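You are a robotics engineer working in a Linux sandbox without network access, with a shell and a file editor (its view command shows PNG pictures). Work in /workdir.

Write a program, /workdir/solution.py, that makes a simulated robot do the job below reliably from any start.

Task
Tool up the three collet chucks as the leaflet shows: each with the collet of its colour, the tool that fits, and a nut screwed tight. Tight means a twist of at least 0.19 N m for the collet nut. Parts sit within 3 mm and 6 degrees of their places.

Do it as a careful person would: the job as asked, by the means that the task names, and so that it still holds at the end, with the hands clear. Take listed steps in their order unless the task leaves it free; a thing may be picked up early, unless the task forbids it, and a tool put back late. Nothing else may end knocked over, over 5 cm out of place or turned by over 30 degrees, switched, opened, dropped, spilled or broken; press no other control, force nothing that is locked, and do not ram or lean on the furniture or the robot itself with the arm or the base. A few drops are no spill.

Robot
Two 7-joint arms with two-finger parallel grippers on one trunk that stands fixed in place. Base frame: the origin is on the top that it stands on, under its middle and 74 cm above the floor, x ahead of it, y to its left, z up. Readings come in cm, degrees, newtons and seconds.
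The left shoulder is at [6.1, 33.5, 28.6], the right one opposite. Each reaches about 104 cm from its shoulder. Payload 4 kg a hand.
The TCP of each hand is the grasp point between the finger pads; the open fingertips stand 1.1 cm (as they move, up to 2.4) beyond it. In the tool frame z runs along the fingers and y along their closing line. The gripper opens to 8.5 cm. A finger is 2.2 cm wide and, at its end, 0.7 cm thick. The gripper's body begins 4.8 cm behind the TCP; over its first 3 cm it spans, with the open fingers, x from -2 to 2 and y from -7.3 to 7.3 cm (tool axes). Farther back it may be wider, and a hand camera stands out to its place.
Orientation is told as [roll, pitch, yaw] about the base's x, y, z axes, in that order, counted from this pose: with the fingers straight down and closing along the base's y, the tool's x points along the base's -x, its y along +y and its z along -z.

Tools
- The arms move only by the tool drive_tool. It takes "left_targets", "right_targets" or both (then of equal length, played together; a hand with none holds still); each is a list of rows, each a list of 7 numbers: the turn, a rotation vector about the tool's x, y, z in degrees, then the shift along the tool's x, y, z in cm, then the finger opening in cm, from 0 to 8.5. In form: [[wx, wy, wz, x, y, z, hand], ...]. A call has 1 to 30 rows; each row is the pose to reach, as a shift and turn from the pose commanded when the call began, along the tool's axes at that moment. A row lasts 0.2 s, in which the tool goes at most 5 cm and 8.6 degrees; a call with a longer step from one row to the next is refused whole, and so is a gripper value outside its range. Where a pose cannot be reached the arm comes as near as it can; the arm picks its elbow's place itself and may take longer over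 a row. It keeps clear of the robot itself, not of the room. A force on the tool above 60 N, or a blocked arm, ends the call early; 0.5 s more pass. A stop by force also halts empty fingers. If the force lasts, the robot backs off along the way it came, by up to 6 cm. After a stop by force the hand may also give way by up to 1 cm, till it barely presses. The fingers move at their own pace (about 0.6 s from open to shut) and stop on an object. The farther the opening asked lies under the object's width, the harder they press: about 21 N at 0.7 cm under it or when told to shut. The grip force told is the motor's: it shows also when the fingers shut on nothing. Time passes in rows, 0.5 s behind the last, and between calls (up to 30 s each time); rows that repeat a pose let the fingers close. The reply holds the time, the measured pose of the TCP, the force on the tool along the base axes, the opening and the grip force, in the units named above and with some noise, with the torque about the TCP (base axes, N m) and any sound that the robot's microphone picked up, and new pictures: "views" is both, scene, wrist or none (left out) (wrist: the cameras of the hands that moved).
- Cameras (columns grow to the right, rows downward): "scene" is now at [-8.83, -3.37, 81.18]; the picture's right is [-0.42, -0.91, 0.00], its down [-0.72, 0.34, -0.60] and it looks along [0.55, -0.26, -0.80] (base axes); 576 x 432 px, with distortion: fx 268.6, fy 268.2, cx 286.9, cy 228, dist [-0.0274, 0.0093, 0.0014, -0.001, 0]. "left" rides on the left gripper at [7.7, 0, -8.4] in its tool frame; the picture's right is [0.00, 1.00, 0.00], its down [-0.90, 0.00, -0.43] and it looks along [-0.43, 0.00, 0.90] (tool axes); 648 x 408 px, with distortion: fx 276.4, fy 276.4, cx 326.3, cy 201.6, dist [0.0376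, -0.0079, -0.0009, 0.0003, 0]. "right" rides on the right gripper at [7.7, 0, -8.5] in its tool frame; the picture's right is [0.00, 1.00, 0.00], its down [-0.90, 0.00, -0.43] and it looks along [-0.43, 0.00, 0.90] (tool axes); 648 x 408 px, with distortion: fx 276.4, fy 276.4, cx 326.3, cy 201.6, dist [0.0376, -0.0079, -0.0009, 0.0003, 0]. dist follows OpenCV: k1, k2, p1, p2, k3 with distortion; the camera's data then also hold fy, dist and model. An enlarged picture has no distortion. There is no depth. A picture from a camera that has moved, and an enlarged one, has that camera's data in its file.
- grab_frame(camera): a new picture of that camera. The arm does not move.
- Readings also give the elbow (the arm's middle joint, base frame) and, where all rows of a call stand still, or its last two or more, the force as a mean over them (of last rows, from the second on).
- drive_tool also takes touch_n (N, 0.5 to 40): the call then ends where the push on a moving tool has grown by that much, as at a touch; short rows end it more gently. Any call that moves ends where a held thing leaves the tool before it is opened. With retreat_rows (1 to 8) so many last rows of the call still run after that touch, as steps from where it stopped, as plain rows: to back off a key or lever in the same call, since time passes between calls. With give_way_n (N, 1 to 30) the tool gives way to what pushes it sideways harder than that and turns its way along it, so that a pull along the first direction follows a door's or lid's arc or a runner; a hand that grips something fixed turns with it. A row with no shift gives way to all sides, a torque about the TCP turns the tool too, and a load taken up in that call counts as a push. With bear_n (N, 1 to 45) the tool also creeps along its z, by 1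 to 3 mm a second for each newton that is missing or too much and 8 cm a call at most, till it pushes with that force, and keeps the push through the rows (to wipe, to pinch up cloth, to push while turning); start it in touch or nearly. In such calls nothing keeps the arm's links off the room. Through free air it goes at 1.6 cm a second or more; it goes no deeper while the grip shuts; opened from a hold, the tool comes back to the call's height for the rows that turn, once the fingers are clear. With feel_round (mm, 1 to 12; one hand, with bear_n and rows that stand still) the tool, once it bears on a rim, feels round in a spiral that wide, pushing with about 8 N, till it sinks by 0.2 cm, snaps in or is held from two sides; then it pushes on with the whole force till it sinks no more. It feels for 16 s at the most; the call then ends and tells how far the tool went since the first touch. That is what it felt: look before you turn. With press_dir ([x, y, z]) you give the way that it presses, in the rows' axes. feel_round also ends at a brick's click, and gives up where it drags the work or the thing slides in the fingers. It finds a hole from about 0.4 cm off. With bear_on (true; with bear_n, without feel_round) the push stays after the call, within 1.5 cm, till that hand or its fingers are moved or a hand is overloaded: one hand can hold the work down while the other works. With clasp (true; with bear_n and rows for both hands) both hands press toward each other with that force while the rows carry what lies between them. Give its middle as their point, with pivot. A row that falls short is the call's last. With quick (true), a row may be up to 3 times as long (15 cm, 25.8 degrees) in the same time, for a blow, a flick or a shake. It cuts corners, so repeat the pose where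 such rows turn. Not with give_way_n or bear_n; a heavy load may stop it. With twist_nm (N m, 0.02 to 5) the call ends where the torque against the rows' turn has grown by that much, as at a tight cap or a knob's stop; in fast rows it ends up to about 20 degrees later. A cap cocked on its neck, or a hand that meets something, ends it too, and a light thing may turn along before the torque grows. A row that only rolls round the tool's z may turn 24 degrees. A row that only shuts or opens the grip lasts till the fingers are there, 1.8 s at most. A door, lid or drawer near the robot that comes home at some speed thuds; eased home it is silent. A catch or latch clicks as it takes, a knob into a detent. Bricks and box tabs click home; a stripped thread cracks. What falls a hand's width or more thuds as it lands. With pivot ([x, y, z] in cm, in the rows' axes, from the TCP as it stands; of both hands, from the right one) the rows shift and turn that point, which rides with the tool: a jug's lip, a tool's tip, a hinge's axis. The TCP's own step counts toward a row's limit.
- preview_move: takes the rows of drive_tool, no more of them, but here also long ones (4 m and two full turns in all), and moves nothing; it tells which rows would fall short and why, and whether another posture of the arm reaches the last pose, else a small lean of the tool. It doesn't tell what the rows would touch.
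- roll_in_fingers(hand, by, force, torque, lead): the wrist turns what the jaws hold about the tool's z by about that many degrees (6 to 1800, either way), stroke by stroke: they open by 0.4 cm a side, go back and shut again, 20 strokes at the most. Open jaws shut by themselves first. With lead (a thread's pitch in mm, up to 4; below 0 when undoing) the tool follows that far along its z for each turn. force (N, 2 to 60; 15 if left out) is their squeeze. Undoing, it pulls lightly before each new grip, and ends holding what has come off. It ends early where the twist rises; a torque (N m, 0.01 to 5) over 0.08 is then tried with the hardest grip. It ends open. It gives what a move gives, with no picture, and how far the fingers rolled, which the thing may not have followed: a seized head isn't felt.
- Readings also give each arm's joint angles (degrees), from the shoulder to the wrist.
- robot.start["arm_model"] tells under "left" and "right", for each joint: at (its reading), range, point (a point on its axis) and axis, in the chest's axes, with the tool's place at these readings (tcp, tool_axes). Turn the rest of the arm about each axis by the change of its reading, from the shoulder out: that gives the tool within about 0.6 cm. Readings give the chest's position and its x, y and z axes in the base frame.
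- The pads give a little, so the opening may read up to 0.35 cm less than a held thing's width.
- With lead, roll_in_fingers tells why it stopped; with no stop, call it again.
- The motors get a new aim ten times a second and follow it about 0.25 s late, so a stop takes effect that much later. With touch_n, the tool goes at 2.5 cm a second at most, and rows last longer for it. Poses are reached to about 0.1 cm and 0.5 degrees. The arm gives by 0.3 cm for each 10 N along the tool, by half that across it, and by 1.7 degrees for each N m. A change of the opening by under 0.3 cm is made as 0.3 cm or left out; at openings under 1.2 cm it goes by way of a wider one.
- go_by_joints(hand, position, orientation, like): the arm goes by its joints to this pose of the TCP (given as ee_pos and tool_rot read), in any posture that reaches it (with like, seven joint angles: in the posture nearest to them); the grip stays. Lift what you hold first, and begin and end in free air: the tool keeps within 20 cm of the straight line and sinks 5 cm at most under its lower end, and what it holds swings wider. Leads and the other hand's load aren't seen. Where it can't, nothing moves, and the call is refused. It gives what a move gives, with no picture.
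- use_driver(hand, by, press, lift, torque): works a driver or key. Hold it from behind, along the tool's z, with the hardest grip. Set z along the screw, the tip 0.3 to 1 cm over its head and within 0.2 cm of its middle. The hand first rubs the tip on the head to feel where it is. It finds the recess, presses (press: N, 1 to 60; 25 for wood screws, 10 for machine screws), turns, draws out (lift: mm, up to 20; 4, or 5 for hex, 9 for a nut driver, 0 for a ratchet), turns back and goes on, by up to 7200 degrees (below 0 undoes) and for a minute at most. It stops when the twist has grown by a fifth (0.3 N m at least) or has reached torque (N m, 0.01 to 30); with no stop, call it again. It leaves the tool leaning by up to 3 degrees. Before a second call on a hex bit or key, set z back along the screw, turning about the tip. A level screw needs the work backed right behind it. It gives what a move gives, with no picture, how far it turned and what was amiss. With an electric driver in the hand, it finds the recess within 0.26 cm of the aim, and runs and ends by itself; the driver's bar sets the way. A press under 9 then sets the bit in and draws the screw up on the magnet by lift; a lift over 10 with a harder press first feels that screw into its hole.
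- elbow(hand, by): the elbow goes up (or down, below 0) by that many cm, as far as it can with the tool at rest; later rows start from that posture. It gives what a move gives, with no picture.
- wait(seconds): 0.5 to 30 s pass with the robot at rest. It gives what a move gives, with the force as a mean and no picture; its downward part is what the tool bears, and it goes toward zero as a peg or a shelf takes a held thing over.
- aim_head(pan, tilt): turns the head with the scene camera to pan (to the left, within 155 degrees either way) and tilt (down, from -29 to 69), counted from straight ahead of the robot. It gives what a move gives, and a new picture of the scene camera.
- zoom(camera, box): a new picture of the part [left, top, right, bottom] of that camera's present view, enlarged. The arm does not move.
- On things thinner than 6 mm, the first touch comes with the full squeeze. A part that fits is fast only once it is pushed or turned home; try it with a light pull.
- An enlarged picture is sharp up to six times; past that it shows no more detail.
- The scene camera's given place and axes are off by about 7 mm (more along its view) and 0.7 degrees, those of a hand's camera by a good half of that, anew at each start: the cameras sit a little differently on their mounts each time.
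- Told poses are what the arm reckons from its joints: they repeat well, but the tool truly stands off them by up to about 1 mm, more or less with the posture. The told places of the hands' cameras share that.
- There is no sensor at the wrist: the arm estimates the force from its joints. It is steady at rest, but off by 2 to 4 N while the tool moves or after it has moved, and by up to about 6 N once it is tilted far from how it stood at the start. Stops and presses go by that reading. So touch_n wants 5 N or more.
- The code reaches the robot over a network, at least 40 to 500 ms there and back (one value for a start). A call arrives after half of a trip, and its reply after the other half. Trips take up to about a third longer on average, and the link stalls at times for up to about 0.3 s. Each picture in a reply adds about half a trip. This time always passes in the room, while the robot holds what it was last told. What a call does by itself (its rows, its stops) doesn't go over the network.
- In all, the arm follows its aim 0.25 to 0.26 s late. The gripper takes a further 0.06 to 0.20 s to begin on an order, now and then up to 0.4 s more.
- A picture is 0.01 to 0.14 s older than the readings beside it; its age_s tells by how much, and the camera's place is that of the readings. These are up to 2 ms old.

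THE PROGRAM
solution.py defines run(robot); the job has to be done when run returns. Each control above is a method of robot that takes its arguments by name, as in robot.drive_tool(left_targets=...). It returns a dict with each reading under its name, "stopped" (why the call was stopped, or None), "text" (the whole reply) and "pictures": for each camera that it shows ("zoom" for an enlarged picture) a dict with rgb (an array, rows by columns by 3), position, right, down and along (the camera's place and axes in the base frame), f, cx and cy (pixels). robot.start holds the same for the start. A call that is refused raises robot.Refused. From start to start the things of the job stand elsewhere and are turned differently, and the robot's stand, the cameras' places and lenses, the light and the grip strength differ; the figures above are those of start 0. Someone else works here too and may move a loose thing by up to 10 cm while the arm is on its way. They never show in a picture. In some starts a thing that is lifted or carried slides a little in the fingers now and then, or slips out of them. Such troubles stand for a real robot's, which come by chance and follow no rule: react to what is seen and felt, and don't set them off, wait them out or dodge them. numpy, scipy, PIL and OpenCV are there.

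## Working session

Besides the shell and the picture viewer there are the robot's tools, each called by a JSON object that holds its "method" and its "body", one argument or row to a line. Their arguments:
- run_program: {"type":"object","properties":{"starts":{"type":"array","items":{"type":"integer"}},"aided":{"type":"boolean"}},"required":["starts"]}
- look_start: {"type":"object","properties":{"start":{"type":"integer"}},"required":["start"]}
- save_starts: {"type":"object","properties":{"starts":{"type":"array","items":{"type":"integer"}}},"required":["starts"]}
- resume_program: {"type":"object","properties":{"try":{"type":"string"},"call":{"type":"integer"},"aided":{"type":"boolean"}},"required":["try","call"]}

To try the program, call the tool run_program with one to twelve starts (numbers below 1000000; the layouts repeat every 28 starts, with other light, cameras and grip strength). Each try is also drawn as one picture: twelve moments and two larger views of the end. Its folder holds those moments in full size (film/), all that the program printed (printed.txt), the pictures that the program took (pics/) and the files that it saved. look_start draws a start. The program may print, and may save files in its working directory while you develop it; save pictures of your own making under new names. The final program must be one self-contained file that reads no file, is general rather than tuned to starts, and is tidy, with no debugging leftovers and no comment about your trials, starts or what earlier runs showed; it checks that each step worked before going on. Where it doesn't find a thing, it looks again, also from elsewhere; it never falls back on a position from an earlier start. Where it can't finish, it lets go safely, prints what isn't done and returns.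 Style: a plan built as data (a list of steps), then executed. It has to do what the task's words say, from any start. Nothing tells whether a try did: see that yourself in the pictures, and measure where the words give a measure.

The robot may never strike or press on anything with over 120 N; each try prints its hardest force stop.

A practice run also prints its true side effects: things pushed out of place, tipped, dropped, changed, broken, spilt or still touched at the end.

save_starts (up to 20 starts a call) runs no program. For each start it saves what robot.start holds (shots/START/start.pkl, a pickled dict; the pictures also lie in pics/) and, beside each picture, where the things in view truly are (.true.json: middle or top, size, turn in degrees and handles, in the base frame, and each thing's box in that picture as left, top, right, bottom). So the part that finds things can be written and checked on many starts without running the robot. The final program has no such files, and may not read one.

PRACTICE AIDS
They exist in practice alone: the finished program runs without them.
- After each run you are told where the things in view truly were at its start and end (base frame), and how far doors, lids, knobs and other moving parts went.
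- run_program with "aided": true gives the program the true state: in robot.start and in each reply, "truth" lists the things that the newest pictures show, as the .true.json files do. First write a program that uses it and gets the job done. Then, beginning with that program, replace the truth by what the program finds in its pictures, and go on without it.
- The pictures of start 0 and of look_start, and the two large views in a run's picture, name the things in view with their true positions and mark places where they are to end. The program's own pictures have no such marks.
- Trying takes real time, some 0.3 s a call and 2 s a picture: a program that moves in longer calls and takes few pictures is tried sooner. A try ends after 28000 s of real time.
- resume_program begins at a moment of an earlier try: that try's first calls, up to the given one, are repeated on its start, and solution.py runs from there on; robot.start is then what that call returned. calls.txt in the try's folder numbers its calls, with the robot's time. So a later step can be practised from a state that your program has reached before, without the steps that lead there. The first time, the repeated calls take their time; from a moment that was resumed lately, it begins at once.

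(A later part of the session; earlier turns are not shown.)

```bash
cd /workdir; ls runs; ls runs/013_start20 | head -80; wc -l runs/013_*/log.txt; grep -v '\]    ' runs/013_start20/log.txt | cut -c1-260
```

```text
002_start1
004_start15
005_start0
006_start0
007_start0
008_start0
009_start0
010_start0
011_start1
011_start11
011_start12
011_start13
011_start15
011_start2
011_start20
011_start23
011_start25
011_start6
011_start7
011_start9
012_start0
012_start20
013_start0
013_start13
013_start20
calls.txt
film
film.png
k031_look.pkl
k034_look.pkl
k048_look.pkl
k051_look.pkl
k061_held.pkl
k076_look.pkl
k089_look.pkl
k102_look.pkl
k115_look.pkl
k128_look.pkl
k141_look.pkl
k154_look.pkl
k167_look.pkl
k180_look.pkl
k193_look.pkl
k204_look.pkl
k217_look.pkl
k221_look.pkl
k225_look.pkl
k228_look.pkl
k231_look.pkl
k236_held.pkl
k238_held.pkl
k240_held.pkl
k242_held.pkl
k244_held.pkl
k248_insp.pkl
k250_look.pkl
k253_look.pkl
k258_held.pkl
k260_held.pkl
k262_held.pkl
k264_held.pkl
k268_insp.pkl
k271_look.pkl
k274_look.pkl
k280_held.pkl
k282_held.pkl
k284_held.pkl
k286_held.pkl
k288_held.pkl
k292_insp.pkl
k294_look.pkl
k297_look.pkl
k301_held.pkl
k303_held.pkl
k307_insp.pkl
k441_look.pkl
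k490_look.pkl
k546_look.pkl
k549_look.pkl
k554_held.pkl
k556_held.pkl
k560_insp.pkl
k572_insp.pkl
log.txt
o031_look.jpg
o034_look.jpg
o048_look.jpg
o051_look.jpg
o061_held.jpg
o076_look.jpg
o089_look.jpg
o102_look.jpg
o115_look.jpg
o128_look.jpg
o141_look.jpg
o154_look.jpg
o167_look.jpg
o180_look.jpg
o193_look.jpg
o204_look.jpg
o217_look.jpg
o221_look.jpg
o225_look.jpg
o228_look.jpg
o231_look.jpg
   453 runs/013_start0/log.txt
   408 runs/013_start13/log.txt
   454 runs/013_start20/log.txt
  1315 total
[0 0s] STEP 0 map the bench
[4 6s] CHUCK scene  [33.19 11.37  6.4 ]
[4 6s] CHUCK scene  [42.76 11.43  6.4 ]
[4 6s] CHUCK scene  [52.33 11.48  6.4 ]
[4 6s] STEP 1 calibrate the left camera
[5 11s] AT cost 0.5 cpu 0.0
[6 11s] CHUCK left red [32.64 10.14  6.4 ]
[6 11s] CHUCK left green [42.16 10.12  6.4 ]
[6 11s] CHUCK left yellow [51.59 10.11  6.4 ]
[7 15s] AT cost 0.4 cpu 0.0
[8 15s] CHUCK left red [32.41 10.3   6.4 ]
[8 15s] CHUCK left green [41.88 10.32  6.4 ]
[8 15s] CHUCK left yellow [51.38 10.29  6.4 ]
[9 21s] AT cost 0.5 cpu 0.0
[10 21s] CHUCK left red [32.45 10.03  6.4 ]
[10 21s] CHUCK left green [41.92 10.01  6.4 ]
[10 21s] CHUCK left yellow [51.4   9.99  6.4 ]
[11 24s] AT cost 0.3 cpu 0.0
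[12 24s] CHUCK left red [32.57  9.97  6.4 ]
[12 24s] CHUCK left green [42.03  9.95  6.4 ]
[12 24s] CHUCK left yellow [51.53  9.91  6.4 ]
[12 24s] CAL left {'scene': array([ 0.42,  0.24, -0.09, -0.23,  0.62, -0.03]), 'right': array([-0., -0.,  0.,  0.,  0., -0.]), 'left': array([-0.1 , -0.3 , -0.12, -0.28,  0.09, -0.09])} block [42.01 10.    0.  ] 0.013981378417328348 ['red', 'green', 'yellow'] 
[12 24s] STEP 2 calibrate the right camera
[14 32s] AT cost 0.5 cpu 0.0
[15 32s] CHUCK right red [32.07  9.48  6.4 ]
[15 32s] CHUCK right green [41.67  9.52  6.4 ]
[15 32s] CHUCK right yellow [51.31  9.58  6.4 ]
[16 38s] AT cost 0.5 cpu 0.0
[17 38s] CHUCK right red [32.41  9.9   6.4 ]
[17 38s] CHUCK right green [41.94  9.93  6.4 ]
[17 38s] CHUCK right yellow [51.49  9.96  6.4 ]
[18 42s] AT cost 0.4 cpu 0.0
[19 42s] CHUCK right red [32.31 10.03  6.4 ]
[19 42s] CHUCK right green [41.85 10.04  6.4 ]
[19 42s] CHUCK right yellow [51.39 10.04  6.4 ]
[20 47s] AT cost 0.4 cpu 0.0
[21 47s] CHUCK right red [32.4  10.07  6.4 ]
[21 47s] CHUCK right green [41.92 10.07  6.4 ]
[21 47s] CHUCK right yellow [51.45 10.08  6.4 ]
[21 47s] CAL right {'scene': array([ 0.36,  0.26, -0.14, -0.26,  0.62,  0.11]), 'right': array([ 0.48,  0.21,  0.39, -0.05,  0.08,  0.41]), 'left': array([-0.1 , -0.27, -0.1 , -0.25,  0.09,  0.08])} block [41.97 10.03  0.  ] -0.13117753370743435 ['red', 'green
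[21 47s] STEP 3 find the parts
[28 52s] SURVEY [('red collet', [37.8, -5.9, 1.7], 0), ('grinding point', [69.9, 7.0, 3.9], 0), ('deburring brush', [64.4, 7.0, 3.9], 0), ('edge finder', [75.5, 7.0, 3.9], 0), ('nut', [8.4, 19.7, 1.0], 0), ('nut', [2.1, 10.4, 1.0], 0), ('green collet', [72.2, 
[28 52s] STEP 4 put the yellow collet into the yellow chuck
[28 52s] PLAN yellow collet [58.93 -2.56  1.7 ] sl0.0 ERR [0.03 0.04 0.  ] tilt 0 right cost 1.4 tilt 0 cpu 1.1
[30 60s] AT cost 1.4 cpu 0.0
[31 60s] LOOK True yellow collet [58.81 -2.53  1.7 ] sl0.0 ERR [-0.09  0.07  0.  ] tilt 0
[34 67s] LOOK True yellow collet [58.81 -2.55  1.7 ] sl0.0 ERR [-0.09  0.05  0.  ] tilt 0
[36 71s] PRINT put the yellow collet into the yellow chuck: the yellow collet slipped out of the fingers
[44 74s] SURVEY [('red collet', [37.8, -5.9, 1.7], 0), ('grinding point', [69.9, 7.0, 3.9], 0), ('deburring brush', [64.4, 7.0, 3.9], 0), ('edge finder', [75.5, 7.0, 3.9], 0), ('nut', [8.4, 19.7, 1.0], 0), ('nut', [2.1, 10.4, 1.0], 0), ('green collet', [72.2, 
[44 74s] PLAN yellow collet [46.42 -7.96  1.16] sl83.0 ERR [-0.18  0.04  0.06] tilt 83 left cost 3.2 tilt 8 cpu 0.4
[47 85s] AT cost 3.2 cpu 0.0
[48 85s] LOOK True yellow collet [46.58 -7.89  1.16] sl83.0 ERR [-0.02  0.11  0.06] tilt 83
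[51 91s] LOOK True yellow collet [46.49 -7.81  1.16] sl83.0 ERR [-0.11  0.19  0.06] tilt 83
[55 97s] REFUSED go_by_joints was refused: it found no way there; nothing moved
[56 97s] REFUSED go_by_joints was refused: it found no way there; nothing moved
[60 106s] AT cost 4.9 cpu 0.2
[61 106s] HELD yellow collet [51.44 10.03 13.63] sl0.3 ERR [-0.06  0.13  0.23] tilt 2 in hand [-2.45 -0.01  2.22] [ 0.96 -0.   -0.26]
[61 106s] CHUCK left yellow None
[61 106s] PRINT put the yellow collet into the yellow chuck: the yellow chuck is not in view
[70 112s] SURVEY [('red collet', [37.8, -5.9, 1.7], 0), ('grinding point', [70.0, 7.0, 3.9], 0), ('deburring brush', [64.5, 7.0, 3.9], 0), ('edge finder', [75.5, 7.0, 3.9], 0), ('nut', [8.4, 19.7, 1.0], 0), ('nut', [2.0, 10.4, 1.0], 0), ('green collet', [72.2,
[70 112s] PLAN yellow collet [57.75 11.12  1.7 ] sl0.0 ERR [ 6.25  1.12 -7.2 ] tilt 0 right cost 3.1 tilt 0 cpu 0.7
[72 121s] AT cost 3.1 cpu 0.0
[76 121s] LOOK False yellow collet [57.75 11.12  1.7 ] sl0.0 ERR [ 6.25  1.12 -7.2 ] tilt 0
[84 125s] SURVEY [('red collet', [37.8, -5.9, 1.7], 0), ('grinding point', [70.0, 7.0, 3.9], 0), ('deburring brush', [64.4, 7.0, 3.9], 0), ('edge finder', [75.5, 7.0, 3.9], 0), ('nut', [8.4, 19.7, 1.0], 0), ('nut', [2.0, 10.4, 1.0], 0), ('green collet', [72.2,
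[84 125s] PLAN yellow collet [57.75 11.12  1.7 ] sl0.0 ERR [ 6.25  1.12 -7.2 ] tilt 0 right cost 3.0 tilt 0 cpu 0.6
[85 132s] AT cost 3.0 cpu 0.0
[89 132s] LOOK False yellow collet [57.75 11.12  1.7 ] sl0.0 ERR [ 6.25  1.12 -7.2 ] tilt 0
[97 136s] SURVEY [('red collet', [37.8, -5.9, 1.7], 0), ('grinding point', [69.9, 7.0, 3.9], 0), ('deburring brush', [64.4, 7.0, 3.9], 0), ('edge finder', [75.5, 7.0, 3.9], 0), ('nut', [8.4, 19.7, 1.0], 0), ('nut', [2.1, 10.4, 1.0], 0), ('green collet', [72.2,
[97 136s] PLAN yellow collet [57.75 11.12  1.7 ] sl0.0 ERR [ 6.25  1.12 -7.2 ] tilt 0 right cost 3.0 tilt 0 cpu 0.7
[98 143s] AT cost 3.0 cpu 0.0
[102 143s] LOOK False yellow collet [57.75 11.12  1.7 ] sl0.0 ERR [ 6.25  1.12 -7.2 ] tilt 0
[110 148s] SURVEY [('red collet', [37.8, -5.9, 1.7], 0), ('grinding point', [69.9, 7.0, 3.9], 0), ('deburring brush', [64.4, 7.0, 3.9], 0), ('edge finder', [75.5, 7.0, 3.9], 0), ('nut', [8.4, 19.7, 1.0], 0), ('nut', [2.0, 10.4, 1.0], 0), ('green collet', [72.1
[110 148s] PLAN yellow collet [57.75 11.12  1.7 ] sl0.0 ERR [ 6.25  1.12 -7.2 ] tilt 0 right cost 3.0 tilt 0 cpu 0.6
[111 154s] AT cost 3.0 cpu 0.0
[115 154s] LOOK False yellow collet [57.75 11.12  1.7 ] sl0.0 ERR [ 6.25  1.12 -7.2 ] tilt 0
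[123 158s] SURVEY [('red collet', [37.8, -5.9, 1.7], 0), ('grinding point', [70.0, 7.0, 3.9], 0), ('deburring brush', [64.4, 7.0, 3.9], 0), ('edge finder', [75.5, 7.0, 3.9], 0), ('nut', [8.4, 19.7, 1.0], 0), ('nut', [2.1, 10.4, 1.0], 0), ('green collet', [72.2
[123 158s] PLAN yellow collet [57.75 11.12  1.7 ] sl0.0 ERR [ 6.25  1.12 -7.2 ] tilt 0 right cost 3.0 tilt 0 cpu 0.5
[124 165s] AT cost 3.0 cpu 0.0
[128 165s] LOOK False yellow collet [57.75 11.12  1.7 ] sl0.0 ERR [ 6.25  1.12 -7.2 ] tilt 0
[136 169s] SURVEY [('red collet', [37.8, -5.9, 1.7], 0), ('grinding point', [69.9, 7.0, 3.9], 0), ('deburring brush', [64.4, 7.0, 3.9], 0), ('edge finder', [75.5, 7.0, 3.9], 0), ('nut', [8.4, 19.7, 1.0], 0), ('nut', [2.1, 10.4, 1.0], 0), ('green collet', [72.2
[136 169s] PLAN yellow collet [57.75 11.12  1.7 ] sl0.0 ERR [ 6.25  1.12 -7.2 ] tilt 0 right cost 3.0 tilt 0 cpu 0.6
[137 176s] AT cost 3.0 cpu 0.0
[141 176s] LOOK False yellow collet [57.75 11.12  1.7 ] sl0.0 ERR [ 6.25  1.12 -7.2 ] tilt 0
[141 176s] PRINT put the yellow collet into the yellow chuck: the yellow collet could not be taken
[149 180s] SURVEY [('red collet', [37.8, -5.9, 1.7], 0), ('grinding point', [69.9, 7.0, 3.9], 0), ('deburring brush', [64.4, 7.0, 3.9], 0), ('edge finder', [75.5, 7.0, 3.9], 0), ('nut', [8.4, 19.7, 1.0], 0), ('nut', [2.1, 10.4, 1.0], 0), ('green collet', [72.2
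[149 180s] PLAN yellow collet [57.75 11.12  1.7 ] sl0.0 ERR [ 6.25  1.12 -7.2 ] tilt 0 right cost 3.0 tilt 0 cpu 0.6
[150 188s] AT cost 3.0 cpu 0.0
[154 188s] LOOK False yellow collet [57.75 11.12  1.7 ] sl0.0 ERR [ 6.25  1.12 -7.2 ] tilt 0
[162 192s] SURVEY [('red collet', [37.8, -5.9, 1.7], 0), ('grinding point', [69.9, 7.0, 3.9], 0), ('deburring brush', [64.4, 7.0, 3.9], 0), ('edge finder', [75.5, 7.0, 3.9], 0), ('nut', [8.4, 19.7, 1.0], 0), ('nut', [2.1, 10.4, 1.0], 0), ('green collet', [72.2
[162 192s] PLAN yellow collet [57.75 11.12  1.7 ] sl0.0 ERR [ 6.25  1.12 -7.2 ] tilt 0 right cost 3.0 tilt 0 cpu 0.6
[163 199s] AT cost 3.0 cpu 0.0
[167 199s] LOOK False yellow collet [57.75 11.12  1.7 ] sl0.0 ERR [ 6.25  1.12 -7.2 ] tilt 0
[175 203s] SURVEY [('red collet', [37.8, -5.9, 1.7], 0), ('grinding point', [69.9, 7.0, 3.9], 0), ('deburring brush', [64.4, 7.0, 3.9], 0), ('edge finder', [75.5, 7.0, 3.9], 0), ('nut', [8.4, 19.7, 1.0], 0), ('nut', [2.0, 10.4, 1.0], 0), ('green collet', [72.2
[175 203s] PLAN yellow collet [57.75 11.12  1.7 ] sl0.0 ERR [ 6.25  1.12 -7.2 ] tilt 0 right cost 3.0 tilt 0 cpu 0.5
[176 210s] AT cost 3.0 cpu 0.0
[180 210s] LOOK False yellow collet [57.75 11.12  1.7 ] sl0.0 ERR [ 6.25  1.12 -7.2 ] tilt 0
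[188 214s] SURVEY [('red collet', [37.8, -5.9, 1.7], 0), ('grinding point', [69.9, 7.0, 3.9], 0), ('deburring brush', [64.4, 7.0, 3.9], 0), ('edge finder', [75.5, 7.0, 3.9], 0), ('nut', [8.4, 19.7, 1.0], 0), ('nut', [2.1, 10.4, 1.0], 0), ('green collet', [72.2
[188 214s] PLAN yellow collet [57.75 11.12  1.7 ] sl0.0 ERR [ 6.25  1.12 -7.2 ] tilt 0 right cost 3.0 tilt 0 cpu 0.6
[189 221s] AT cost 3.0 cpu 0.0
[193 221s] LOOK False yellow collet [57.75 11.12  1.7 ] sl0.0 ERR [ 6.25  1.12 -7.2 ] tilt 0
[201 225s] SURVEY [('red collet', [37.8, -5.9, 1.7], 0), ('grinding point', [69.9, 7.0, 3.9], 0), ('deburring brush', [64.4, 7.0, 3.9], 0), ('edge finder', [75.5, 7.0, 3.9], 0), ('nut', [8.4, 19.7, 1.0], 0), ('nut', [2.1, 10.4, 1.0], 0), ('green collet', [72.2
[201 225s] PLAN yellow collet [57.75 11.12  1.7 ] sl0.0 ERR [ 6.25  1.12 -7.2 ] tilt 0 right cost 3.0 tilt 0 cpu 0.6
[202 232s] AT cost 3.0 cpu 0.0
[204 232s] LOOK False yellow collet [57.75 11.12  1.7 ] sl0.0 ERR [ 6.25  1.12 -7.2 ] tilt 0
[212 236s] SURVEY [('red collet', [37.8, -5.9, 1.7], 0), ('grinding point', [69.9, 7.0, 3.9], 0), ('deburring brush', [64.4, 7.0, 3.9], 0), ('edge finder', [75.5, 7.0, 3.9], 0), ('nut', [8.4, 19.7, 1.0], 0), ('nut', [2.0, 10.4, 1.0], 0), ('green collet', [72.2
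[212 236s] PLAN yellow collet [57.75 11.12  1.7 ] sl0.0 ERR [ 6.25  1.12 -7.2 ] tilt 0 right cost 3.0 tilt 0 cpu 0.6
[213 242s] AT cost 3.0 cpu 0.0
[217 242s] LOOK False yellow collet [57.75 11.12  1.7 ] sl0.0 ERR [ 6.25  1.12 -7.2 ] tilt 0
[217 242s] PRINT put the yellow collet into the yellow chuck: the yellow collet could not be taken
[217 242s] STEP 5 put the green collet into the green chuck
[217 242s] PLAN green collet [72.17 25.12  1.7 ] sl0.0 ERR [-0.13 -0.08  0.  ] tilt 0 left cost 1.1 tilt 0 cpu 0.7
[220 252s] AT cost 1.1 cpu 0.0
[221 252s] LOOK True green collet [72.25 25.3   1.7 ] sl0.0 ERR [-0.05  0.1   0.  ] tilt 0
[225 258s] LOOK False green collet [72.25 25.3   1.7 ] sl0.0 ERR [5.25 6.5  0.  ] tilt 0
[226 261s] PLAN green collet [67.01 19.1   1.7 ] sl0.0 ERR [0.01 0.3  0.  ] tilt 0 left cost 1.3 tilt 0 cpu 0.7
[227 264s] AT cost 1.3 cpu 0.0
[228 264s] LOOK True green collet [67.03 18.93  1.7 ] sl0.0 ERR [0.03 0.13 0.  ] tilt 0
[231 271s] LOOK True green collet [67.05 19.    1.7 ] sl0.0 ERR [0.05 0.2  0.  ] tilt 0
[235 280s] AT cost 2.6 cpu 0.0
[236 280s] HELD green collet [41.88 10.05 13.64] sl0.1 ERR [ 0.18  0.15 -0.06] tilt 1 in hand [ 0.03 -0.04  4.21] [ 0.  0. -1.]
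[236 280s] CHUCK left green [41.97  9.99  6.4 ]
[238 283s] HELD green collet [42.   10.02 11.71] sl0.4 ERR [0.2  0.12 0.01] tilt 1 in hand [ 0.02 -0.05  4.22] [ 0.    0.01 -1.  ]
[238 283s] CHUCK left green [41.98  9.99  6.4 ]
[240 284s] HELD green collet [41.99  9.99 11.7 ] sl0.5 ERR [0.09 0.09 0.  ] tilt 1 in hand [ 0.   -0.02  4.23] [ 0.    0.01 -1.  ]
[240 284s] CHUCK left green [41.99  9.96  6.4 ]
[242 286s] HELD green collet [41.99  9.86 11.68] sl0.4 ERR [ 0.09  0.06 -0.02] tilt 1 in hand [-0.   -0.02  4.23] [ 0.01  0.01 -1.  ]
[242 286s] CHUCK left green [41.99  9.99  6.4 ]
[244 288s] HELD green collet [41.99 10.01 11.73] sl0.5 ERR [ 0.09  0.01 -0.07] tilt 1 in hand [-0.03  0.01  4.24] [ 0.01  0.   -1.  ]
[244 288s] CHUCK left green [41.99  9.99  6.4 ]
[248 295s] CHUCK left green [41.98  9.99  6.4 ]
[248 295s] INSPECT green collet [41.98 10.    8.66] sl0.0 ERR [-0.02 -0.   -0.24] tilt 0
[248 295s] STEP 6 put the red collet into the red chuck
[248 295s] PLAN red collet [37.83 -5.89  1.7 ] sl0.0 ERR [0.03 0.01 0.  ] tilt 0 left cost 1.2 tilt 0 cpu 0.8
[249 297s] AT cost 1.2 cpu 0.0
[250 297s] LOOK True red collet [37.9  -5.94  1.7 ] sl0.0 ERR [ 0.1  -0.04  0.  ] tilt 0
[253 304s] LOOK True red collet [38.01 -5.94  1.7 ] sl0.0 ERR [ 0.21 -0.04  0.  ] tilt 0
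[257 312s] AT cost 2.5 cpu 0.0
[258 312s] HELD red collet [32.49 10.12 13.69] sl0.2 ERR [0.19 0.02 0.09] tilt 0 in hand [-0.05 -0.08  4.21] [ 0.    0.01 -1.  ]
[258 312s] CHUCK left red [32.46  9.99  6.4 ]
[260 314s] HELD red collet [32.4   9.98 11.63] sl0.4 ERR [ 0.2  -0.02  0.03] tilt 0 in hand [-0.07 -0.07  4.22] [ 0.    0.01 -1.  ]
[260 314s] CHUCK left red [32.45  9.99  6.4 ]
[262 315s] HELD red collet [32.4   9.96 11.72] sl0.2 ERR [ 0.2  -0.04  0.02] tilt 1 in hand [-0.07 -0.07  4.23] [ 0.    0.02 -1.  ]
[262 315s] CHUCK left red [32.45  9.99  6.4 ]
[264 317s] HELD red collet [32.46 10.   11.66] sl0.2 ERR [ 0.16  0.   -0.04] tilt 1 in hand [-0.07 -0.08  4.24] [ 0.    0.02 -1.  ]
[264 317s] CHUCK left red [32.45  9.99  6.4 ]
[268 324s] CHUCK left red [32.45 10.    6.4 ]
[268 324s] INSPECT red collet [32.46 10.    8.63] sl0.1 ERR [-0.04  0.   -0.27] tilt 0
[268 324s] STEP 8 put the deburring brush into the green chuck
[268 324s] PLAN deburring brush [64.45  6.97  3.9 ] sl0.0 ERR [-0.05 -0.03  0.  ] tilt 0 left cost 1.2 tilt 0 cpu 0.3
[270 329s] AT cost 1.2 cpu 0.0
[271 329s] LOOK True deburring brush [64.52  7.02  3.9 ] sl0.0 ERR [0.02 0.02 0.  ] tilt 0
[274 336s] LOOK True deburring brush [64.54  7.04  3.9 ] sl0.0 ERR [0.04 0.04 0.  ] tilt 0
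[279 346s] AT cost 1.1 cpu 0.0
[280 346s] HELD deburring brush [41.95 10.08 16.42] sl0.5 ERR [0.05 0.08 0.02] tilt 0 in hand [-0.04  0.01  7.02] [ 0.   -0.01 -1.  ]
[280 346s] CHUCK left green [41.92 10.04  6.4 ]
[282 348s] HELD deburring brush [41.98 10.02 14.42] sl0.1 ERR [-0.02  0.02 -0.08] tilt 0 in hand [-0.04  0.01  7.03] [ 0.   -0.01 -1.  ]
[282 348s] CHUCK left green [41.95 10.02  6.4 ]
[284 350s] HELD deburring brush [41.98 10.03 14.42] sl0.1 ERR [-0.02  0.03 -0.08] tilt 0 in hand [-0.04  0.01  7.03] [ 0.   -0.01 -1.  ]
[284 350s] CHUCK left green [41.95 10.03  6.4 ]
[286 351s] HELD deburring brush [41.89 10.03 14.54] sl0.1 ERR [-0.01  0.03  0.04] tilt 0 in hand [-0.03  0.02  7.03] [ 0.   -0.01 -1.  ]
[286 351s] CHUCK left green [41.95 10.03  6.4 ]
[288 352s] HELD deburring brush [41.96 10.02 14.4 ] sl0.1 ERR [-0.04  0.02  0.  ] tilt 0 in hand [-0.05  0.06  7.04] [ 0.   -0.01 -1.  ]
[288 352s] CHUCK left green [41.93 10.01  6.4 ]
[292 362s] CHUCK left green [41.94 10.01  6.4 ]
[292 362s] INSPECT deburring brush [41.92 10.02  9.94] sl0.3 ERR [-0.08  0.02 -0.16] tilt 0
[292 362s] STEP 9 put the edge finder into the red chuck
[292 362s] PLAN edge finder [75.49  6.98  3.9 ] sl0.0 ERR [-0.01 -0.02  0.  ] tilt 0 left cost 1.8 tilt 7 cpu 0.3
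[293 367s] AT cost 1.8 cpu 0.0
[294 367s] LOOK True edge finder [75.55  7.01  3.9 ] sl0.0 ERR [0.05 0.01 0.  ] tilt 0
[297 373s] LOOK True edge finder [75.62  7.02  3.9 ] sl0.0 ERR [0.12 0.02 0.  ] tilt 0
[300 383s] AT cost 1.5 cpu 0.0
[301 383s] HELD edge finder [32.42 10.13 16.35] sl0.7 ERR [ 0.02  0.03 -0.05] tilt 0 in hand [-0.63 -0.05  6.95] [ 0.13  0.01 -0.99]
[301 383s] CHUCK left red [32.47 10.05  6.4 ]
[303 386s] HELD edge finder [32.5  10.01 14.44] sl0.1 ERR [-0.    0.01 -0.06] tilt 1 in hand [-0.63 -0.04  6.96] [ 0.13  0.01 -0.99]
[303 386s] CHUCK left red [32.47 10.02  6.4 ]
[307 396s] CHUCK left red [32.44 10.04  6.4 ]
[307 396s] INSPECT None
[307 396s] PRINT put the edge finder into the red chuck: the edge finder did not stay in the red chuck
[328 415s] AT cost 0.4 cpu 0.0
[341 429s] REFUSED go_by_joints was refused: it found no way there; nothing moved
[345 441s] AT cost 1.4 cpu 2.9
[351 460s] AT cost 1.4 cpu 1.4
[355 464s] AT cost 0.8 cpu 0.0
[360 469s] AT cost 0.6 cpu 0.0
[363 476s] AT cost 1.3 cpu 0.0
[368 492s] AT cost 2.2 cpu 0.1
[370 499s] AT cost 1.0 cpu 0.0
[374 510s] AT cost 1.2 cpu 0.0
[376 513s] AT cost 0.3 cpu 0.0
[381 532s] AT cost 1.9 cpu 0.1
[382 532s] PRINT put the edge finder into the red chuck: no clear way for the right arm
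[403 557s] AT cost 0.5 cpu 0.0
[412 579s] AT cost 1.5 cpu 4.0
[418 586s] REFUSED go_by_joints was refused: it found no way there; nothing moved
[422 600s] AT cost 1.1 cpu 0.6
[426 604s] AT cost 1.2 cpu 0.0
[429 612s] AT cost 1.0 cpu 0.0
[433 612s] SURVEY [('grinding point', [69.9, 7.0, 3.9], 0), ('nut', [8.4, 19.7, 1.0], 0), ('nut', [2.1, 10.4, 1.0], 0), ('nut', [29.8, 23.8, 1.0], 0), ('yellow collet', [57.8, 11.1, 1.7], 0), ('edge finder', [-1.5, 22.1, 0.7], 87)] missing []
[433 612s] PLAN edge finder [-1.51 22.14  0.68] sl87.0 ERR [-34.01  12.24  -9.42] tilt 0 right cost 6.2 tilt 35 cpu 0.5
[438 632s] AT cost 6.2 cpu 0.1
[441 632s] LOOK False edge finder [-1.51 22.14  0.68] sl87.0 ERR [-34.01  12.24  -9.42] tilt 0
[463 656s] AT cost 0.3 cpu 0.0
[468 672s] AT cost 1.3 cpu 0.2
[477 690s] AT cost 0.9 cpu 0.2
[482 696s] AT cost 0.9 cpu 0.0
[485 696s] SURVEY [('grinding point', [69.9, 7.0, 3.9], 0), ('nut', [8.4, 19.7, 1.0], 0), ('nut', [2.1, 10.4, 1.0], 0), ('nut', [29.8, 23.8, 1.0], 0), ('yellow collet', [57.8, 11.1, 1.7], 0), ('edge finder', [0.6, 24.0, 0.7], 87)] missing []
[485 696s] PLAN edge finder [ 0.59 24.04  0.68] sl87.0 ERR [-31.91  14.14  -9.42] tilt 0 right cost 6.0 tilt 42 cpu 0.3
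[487 702s] AT cost 6.0 cpu 0.0
[490 702s] LOOK False edge finder [ 0.59 24.04  0.68] sl87.0 ERR [-31.91  14.14  -9.42] tilt 0
[511 726s] AT cost 0.4 cpu 0.0
[516 740s] REFUSED go_by_joints was refused: it found no way there; nothing moved
[516 740s] PRINT put the edge finder into the red chuck: go_by_joints was refused: it found no way there; nothing moved
[536 757s] AT cost 0.4 cpu 0.0
[541 770s] REFUSED go_by_joints was refused: it found no way there; nothing moved
[541 770s] PRINT put the edge finder into the red chuck: go_by_joints was refused: it found no way there; nothing moved
[541 770s] STEP 12 set a nut on the green chuck
[541 770s] PLAN nut [29.78 23.79  1.  ] sl0.0 ERR [-0.12 -0.01  0.  ] tilt 0 right cost 2.0 tilt 0 cpu 1.2
[545 779s] AT cost 2.0 cpu 0.1
[546 779s] LOOK True nut [29.84 23.8   1.  ] sl0.0 ERR [-0.06  0.    0.  ] tilt 0
[549 786s] LOOK True nut [29.89 23.8   1.  ] sl0.0 ERR [-0.01  0.    0.  ] tilt 0
[553 794s] AT cost 1.5 cpu 0.0
[554 794s] HELD nut [41.96  9.93 17.  ] sl0.2 ERR [-0.04  0.03 -0.  ] tilt 0 in hand [0.06 0.04 2.61] [-0.  0. -1.]
[554 794s] CHUCK right green [41.88 10.04  6.4 ]
[556 796s] HELD nut [41.89 10.07 14.99] sl0.3 ERR [-0.01 -0.03 -0.01] tilt 0 in hand [0.07 0.   2.62] [-0.01  0.01 -1.  ]
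[556 796s] CHUCK right green [41.89 10.05  6.4 ]
[560 806s] CHUCK right green [41.89 10.05  6.4 ]
[560 806s] INSPECT nut [41.89 10.04 10.12] sl0.0 ERR [-0.11  0.04 -0.08] tilt 0
[560 806s] STEP 13 screw the nut of the green chuck tight
[563 814s] AT cost 2.5 cpu 0.1
[564 814s] CHUCK left green [41.93 10.02  6.4 ]
[572 943s] CHUCK left green [42.03 10.12  6.4 ]
[572 943s] INSPECT nut [42.02 10.12  9.44] sl0.5 ERR [ 0.02  0.12 -0.16] tilt 0
[572 943s] STEP 16 take the hands away
[573 947s] PRINT Not done: put the yellow collet into the yellow chuck; put the grinding point into the yellow chuck; put the edge finder into the red chuck; set a nut on the yellow chuck; screw the nut of the yellow chuck tight; set a nut on the red chuck; sc
[573 947s] END cpu 189
```

```bash
cd /workdir; grep -E '^\[(3[3-6]|5[2-9]|60) ' runs/013_start20/log.txt | cut -c1-330; echo; grep -n PRINT runs/013_start13/log.txt | head -3| cut -c1-200; echo; grep -E 'HELD|LOOK False' runs/013_start13/log.txt runs/013_start0/log.txt -h| cut -c1-150 | awk 'NR%2==1' | head -40
```

```text
[33 67s]    drive r [58.76, -2.52, 4.09] [0.1, -0.1, 104.7] w 4.09 F [0.8, 2.2, -0.2] T 0.12 q [  30   56    0   68   -1   57 -105] 
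[34 67s] LOOK True yellow collet [58.81 -2.55  1.7 ] sl0.0 ERR [-0.09  0.05  0.  ] tilt 0
[35 68s]    drive r [58.77, -2.51, 4.11] [0.1, -0.1, 104.7] w 2.31 F [0.9, 2.7, 0.1] T 0.11 q [  30   56    0   68   -1   57 -105] 
[36 71s]    drive r [58.77, -2.5, 10.34] [0.0, -0.1, 104.6] w 0.0 F [1.6, 1.3, 0.7] T -0.11 q [  30   51    1   65   -1   64 -105] ['stopped in row 11 (right hand): the held thing left the tool; the commanded pose is now the measured one']
[36 71s] PRINT put the yellow collet into the yellow chuck: the yellow collet slipped out of the fingers
[52 93s]    drive l [45.87, -6.95, 2.78] [-0.2, -8.3, -55.4] w 4.16 F [-0.3, 1.2, 1.1] T 0.04 q [  58   49   24   91  -33   38 -143] 
[53 94s]    drive l [45.87, -6.95, 2.79] [-0.2, -8.2, -55.4] w 2.38 F [-0.5, 1.1, 1.2] T 0.03 q [  58   49   24   91  -33   38 -143] 
[54 97s]    drive l [45.87, -6.94, 9.8] [-0.2, -8.3, -55.4] w 2.38 F [-0.4, 0.2, -0.8] T -0.03 q [  60   43   28   89  -29   47 -146] 
[55 97s] REFUSED go_by_joints was refused: it found no way there; nothing moved
[56 97s] REFUSED go_by_joints was refused: it found no way there; nothing moved
[57 99s]    go_by l [45.87, -7.04, 20.82] [-0.2, -8.2, -55.4] w 2.38 F [-0.5, -0.6, -1.1] T -0.02 q [  62   36   32   80  -24   62 -152] 
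[58 102s]    go_by l [42.87, 9.07, 17.33] [11.4, 36.1, -87.6] w 2.38 F [-0.5, -0.1, 1.2] T 0.15 q [  63   41   17   87   21   76 -146] 
[59 105s]    go_by l [50.41, 8.93, 25.9] [0.2, 74.7, -134.4] w 2.38 F [-1.2, 2.4, 2.2] T -0.19 q [  63   46    1   93   66   89 -141] 
[60 106s]    go_by l [50.38, 8.95, 14.87] [-0.6, 75.0, -135.7] w 2.38 F [-0.5, 1.6, 3.1] T 0.04 q [  64   58    2   93   66   83 -152] 
[60 106s] AT cost 4.9 cpu 0.2

143:[104 187s] PRINT put the red collet into the red chuck: the red collet slipped out of the fingers
272:[203 353s] PRINT put the edge finder into the red chuck: the edge finder did not stay in the red chuck
285:[227 391s] PRINT put the edge finder into the red chuck: no clear way for the left arm

[45 93s] HELD yellow collet [36.26 29.36 13.68] sl0.6 ERR [-0.34 -0.24 -0.02] tilt 1 in hand [0.03 0.05 4.19] [-0.01  0.   -1.  ]
[49 98s] HELD yellow collet [36.23 29.37 11.75] sl0.5 ERR [-0.37 -0.23 -0.05] tilt 0 in hand [ 0.05 -0.    4.19] [-0.01  0.01 -1.  ]
[53 102s] HELD yellow collet [36.31 29.37 11.68] sl0.2 ERR [-0.39 -0.23 -0.02] tilt 0 in hand [ 0.01 -0.05  4.19] [-0.01  0.02 -1.  ]
[66 125s] LOOK False green collet [65.33 49.2   1.7 ] sl0.0 ERR [ 5.13 -7.1   0.  ] tilt 0
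[90 162s] HELD green collet [29.54 22.65 11.74] sl0.5 ERR [-0.36 -0.25  0.04] tilt 0 in hand [ 0.05 -0.01  4.12] [ 0.    0.01 -1.  ]
[126 221s] HELD red collet [22.85 16.02 13.6 ] sl0.1 ERR [-0.45 -0.08  0.  ] tilt 0 in hand [0.04 0.04 4.16] [ 0.    0.01 -1.  ]
[130 226s] HELD red collet [22.84 16.05 11.7 ] sl0.2 ERR [-0.46 -0.05 -0.  ] tilt 1 in hand [0.07 0.01 4.17] [ 0.    0.01 -1.  ]
[147 257s] HELD grinding point [36.37 29.45 14.3 ] sl0.5 ERR [-0.23  0.05 -0.  ] tilt 1 in hand [0.01 0.02 7.01] [ 0.01  0.01 -1.  ]
[151 261s] HELD grinding point [36.28 29.54 14.33] sl0.4 ERR [-0.32  0.04  0.03] tilt 1 in hand [0.01 0.04 7.01] [ 0.02  0.01 -1.  ]
[168 293s] HELD deburring brush [29.56 22.73 16.3 ] sl0.4 ERR [-0.34  0.03  0.1 ] tilt 1 in hand [-0.58  0.03  6.95] [ 0.13  0.   -0.99]
[172 298s] HELD deburring brush [29.54 22.74 14.36] sl0.6 ERR [-0.26  0.04  0.06] tilt 1 in hand [-0.6   0.05  6.94] [ 0.13  0.01 -0.99]
[176 302s] HELD deburring brush [29.59 22.72 14.33] sl0.1 ERR [-0.31  0.12  0.03] tilt 1 in hand [-0.59  0.06  6.94] [ 0.13  0.02 -0.99]
[193 336s] HELD edge finder [22.9  16.09 16.19] sl1.4 ERR [-0.4   0.09 -0.01] tilt 1 in hand [-0.1   0.04  7.  ] [ 0.02  0.01 -1.  ]
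[197 340s] HELD edge finder [22.91 16.07 14.27] sl0.1 ERR [-0.29  0.07 -0.03] tilt 2 in hand [-0.14  0.04  7.04] [ 0.03  0.01 -1.  ]
[247 420s] LOOK False nut [21.21 -1.42  1.  ] sl0.0 ERR [-0.19 -0.02  0.  ] tilt 0
[271 474s] HELD nut [36.42 29.36 16.69] sl0.5 ERR [-0.28  0.36 -0.01] tilt 0 in hand [-0.21  0.06  2.7 ] [ 0.12 -0.   -0.99]
[275 478s] HELD nut [36.33 29.47 14.67] sl0.5 ERR [-0.27  0.37 -0.13] tilt 1 in hand [-0.24  0.09  2.76] [ 0.1  -0.01 -0.99]
[315 676s] HELD nut [29.58 22.62 14.56] sl0.1 ERR [-0.02  0.12 -0.04] tilt 0 in hand [ 0.05 -0.03  2.65] [ 0.  0. -1.]
[319 679s] HELD nut [29.67 22.7  14.49] sl0.1 ERR [-0.03  0.1  -0.11] tilt 0 in hand [ 0.02 -0.03  2.67] [-0. -0. -1.]
[323 683s] HELD nut [29.66 22.59 14.52] sl0.3 ERR [-0.04  0.09 -0.08] tilt 0 in hand [-0.   -0.04  2.67] [-0. -0. -1.]
[43 91s] HELD yellow collet [ 48.55 -10.05  11.68] sl0.1 ERR [ 0.05  0.15 -0.02] tilt 1 in hand [0.02 0.01 4.19] [ 0.    0.01 -1.  ]
[59 122s] HELD green collet [57.95 -9.99 11.71] sl0.4 ERR [ 0.15  0.01 -0.09] tilt 0 in hand [-0.05 -0.03  4.14] [ 0.  0. -1.]
[78 167s] HELD red collet [ 67.54 -10.07  13.62] sl0.3 ERR [-0.06  0.03  0.02] tilt 0 in hand [0.01 0.06 4.19] [ 0. -0. -1.]
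[82 171s] HELD red collet [67.42 -9.97 11.68] sl0.6 ERR [-0.08  0.03 -0.12] tilt 1 in hand [-0.06  0.01  4.23] [ 0.02  0.   -1.  ]
[86 174s] HELD red collet [ 67.37 -10.01  11.66] sl0.1 ERR [-0.13 -0.01 -0.04] tilt 2 in hand [-0.13  0.04  4.25] [ 0.02  0.   -1.  ]
[103 204s] HELD grinding point [ 48.53 -10.05  16.46] sl0.1 ERR [-0.07 -0.05 -0.04] tilt 0 in hand [-0.05 -0.    7.  ] [ 0.  0. -1.]
[107 209s] HELD grinding point [ 48.43 -10.04  14.54] sl0.3 ERR [-0.07  0.06 -0.06] tilt 0 in hand [-0.05 -0.01  7.01] [ 0.    0.01 -1.  ]
[111 212s] HELD grinding point [ 48.43 -10.01  14.49] sl0.1 ERR [-0.07 -0.01 -0.01] tilt 1 in hand [-0.06 -0.    7.02] [ 0.    0.01 -1.  ]
[128 244s] HELD deburring brush [ 58.02 -10.03  16.21] sl0.6 ERR [-0.08 -0.03 -0.09] tilt 1 in hand [0.01 0.05 7.05] [-0.01 -0.   -1.  ]
[132 248s] HELD deburring brush [ 57.98 -10.    14.36] sl0.1 ERR [-0.12  0.   -0.14] tilt 0 in hand [0.06 0.02 7.06] [-0.01  0.01 -1.  ]
[148 282s] HELD edge finder [67.43 -9.98 14.54] sl0.5 ERR [ 0.03 -0.08 -0.06] tilt 1 in hand [-0.03 -0.02  6.96] [ 0.    0.01 -1.  ]
[425 752s] HELD nut [ 48.56 -10.02  17.19] sl0.1 ERR [ 0.06 -0.02 -0.01] tilt 0 in hand [-0.02  0.08  2.67] [-0. -0. -1.]
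[429 756s] HELD nut [ 48.46 -10.02  15.17] sl0.2 ERR [-0.04 -0.02 -0.03] tilt 0 in hand [-0.07  0.07  2.69] [-0.01 -0.   -1.  ]
[455 927s] HELD nut [ 58.05 -10.02  15.05] sl0.4 ERR [-0.05 -0.02 -0.05] tilt 0 in hand [-0.57  0.05  2.9 ] [ 0.36  0.   -0.93]
```

```bash
cd /workdir; cat dev/t1.py; cat dev/mont.py; python3 dev/mont.py /tmp/m.png 2 648 runs/013_start20/o061_held.jpg runs/013_start20/o236_held.jpg runs/013_start20/o301_held.jpg runs/013_start20/o307_insp.jpg runs/013_start20/o554_held.jpg runs/013_start20/o280_held.jpg
```

```text
import glob,pickle,json,time,sys
for f in sorted(glob.glob('src/*.py')): exec(compile(open(f).read(),f,'exec'))
np.set_printoptions(precision=2,suppress=True,linewidth=160)
L=lambda f: pickle.load(open(f,'rb'))
NONE=Solids([BENCH_TOP])
def draw(view,outlines,pose,im=None,col=(0,0,255),solids=NONE):
    if im is None: im=np.ascontiguousarray(view.rgb[...,::-1].astype(np.uint8))
    for o in outlines:
        for p in trace(view,o,pose,solids)[1]: cv2.circle(im,tuple(int(x*16) for x in p),10,col,-1,cv2.LINE_AA,4)
    return im
import sys,cv2,numpy as np,glob
# usage: mont.py out cols width files...
out,cols,W=sys.argv[1],int(sys.argv[2]),int(sys.argv[3]); fs=sys.argv[4:]
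ims=[]
for f in fs:
    im=cv2.imread(f)
    if im is None: continue
    im=cv2.resize(im,(W,int(im.shape[0]*W/im.shape[1])),interpolation=cv2.INTER_AREA if W<im.shape[1] else cv2.INTER_CUBIC)
    cv2.putText(im,f.split('/')[-1][:-4],(4,16),0,0.55,(0,0,255),1,cv2.LINE_AA); ims.append(im)
H=max(i.shape[0] for i in ims)
ims=[np.vstack([i,np.zeros((H-i.shape[0],W,3),np.uint8)]) for i in ims]
while len(ims)%cols: ims.append(np.zeros((H,W,3),np.uint8))
cv2.imwrite(out,np.vstack([np.hstack(ims[i:i+cols]) for i in range(0,len(ims),cols)]))
```

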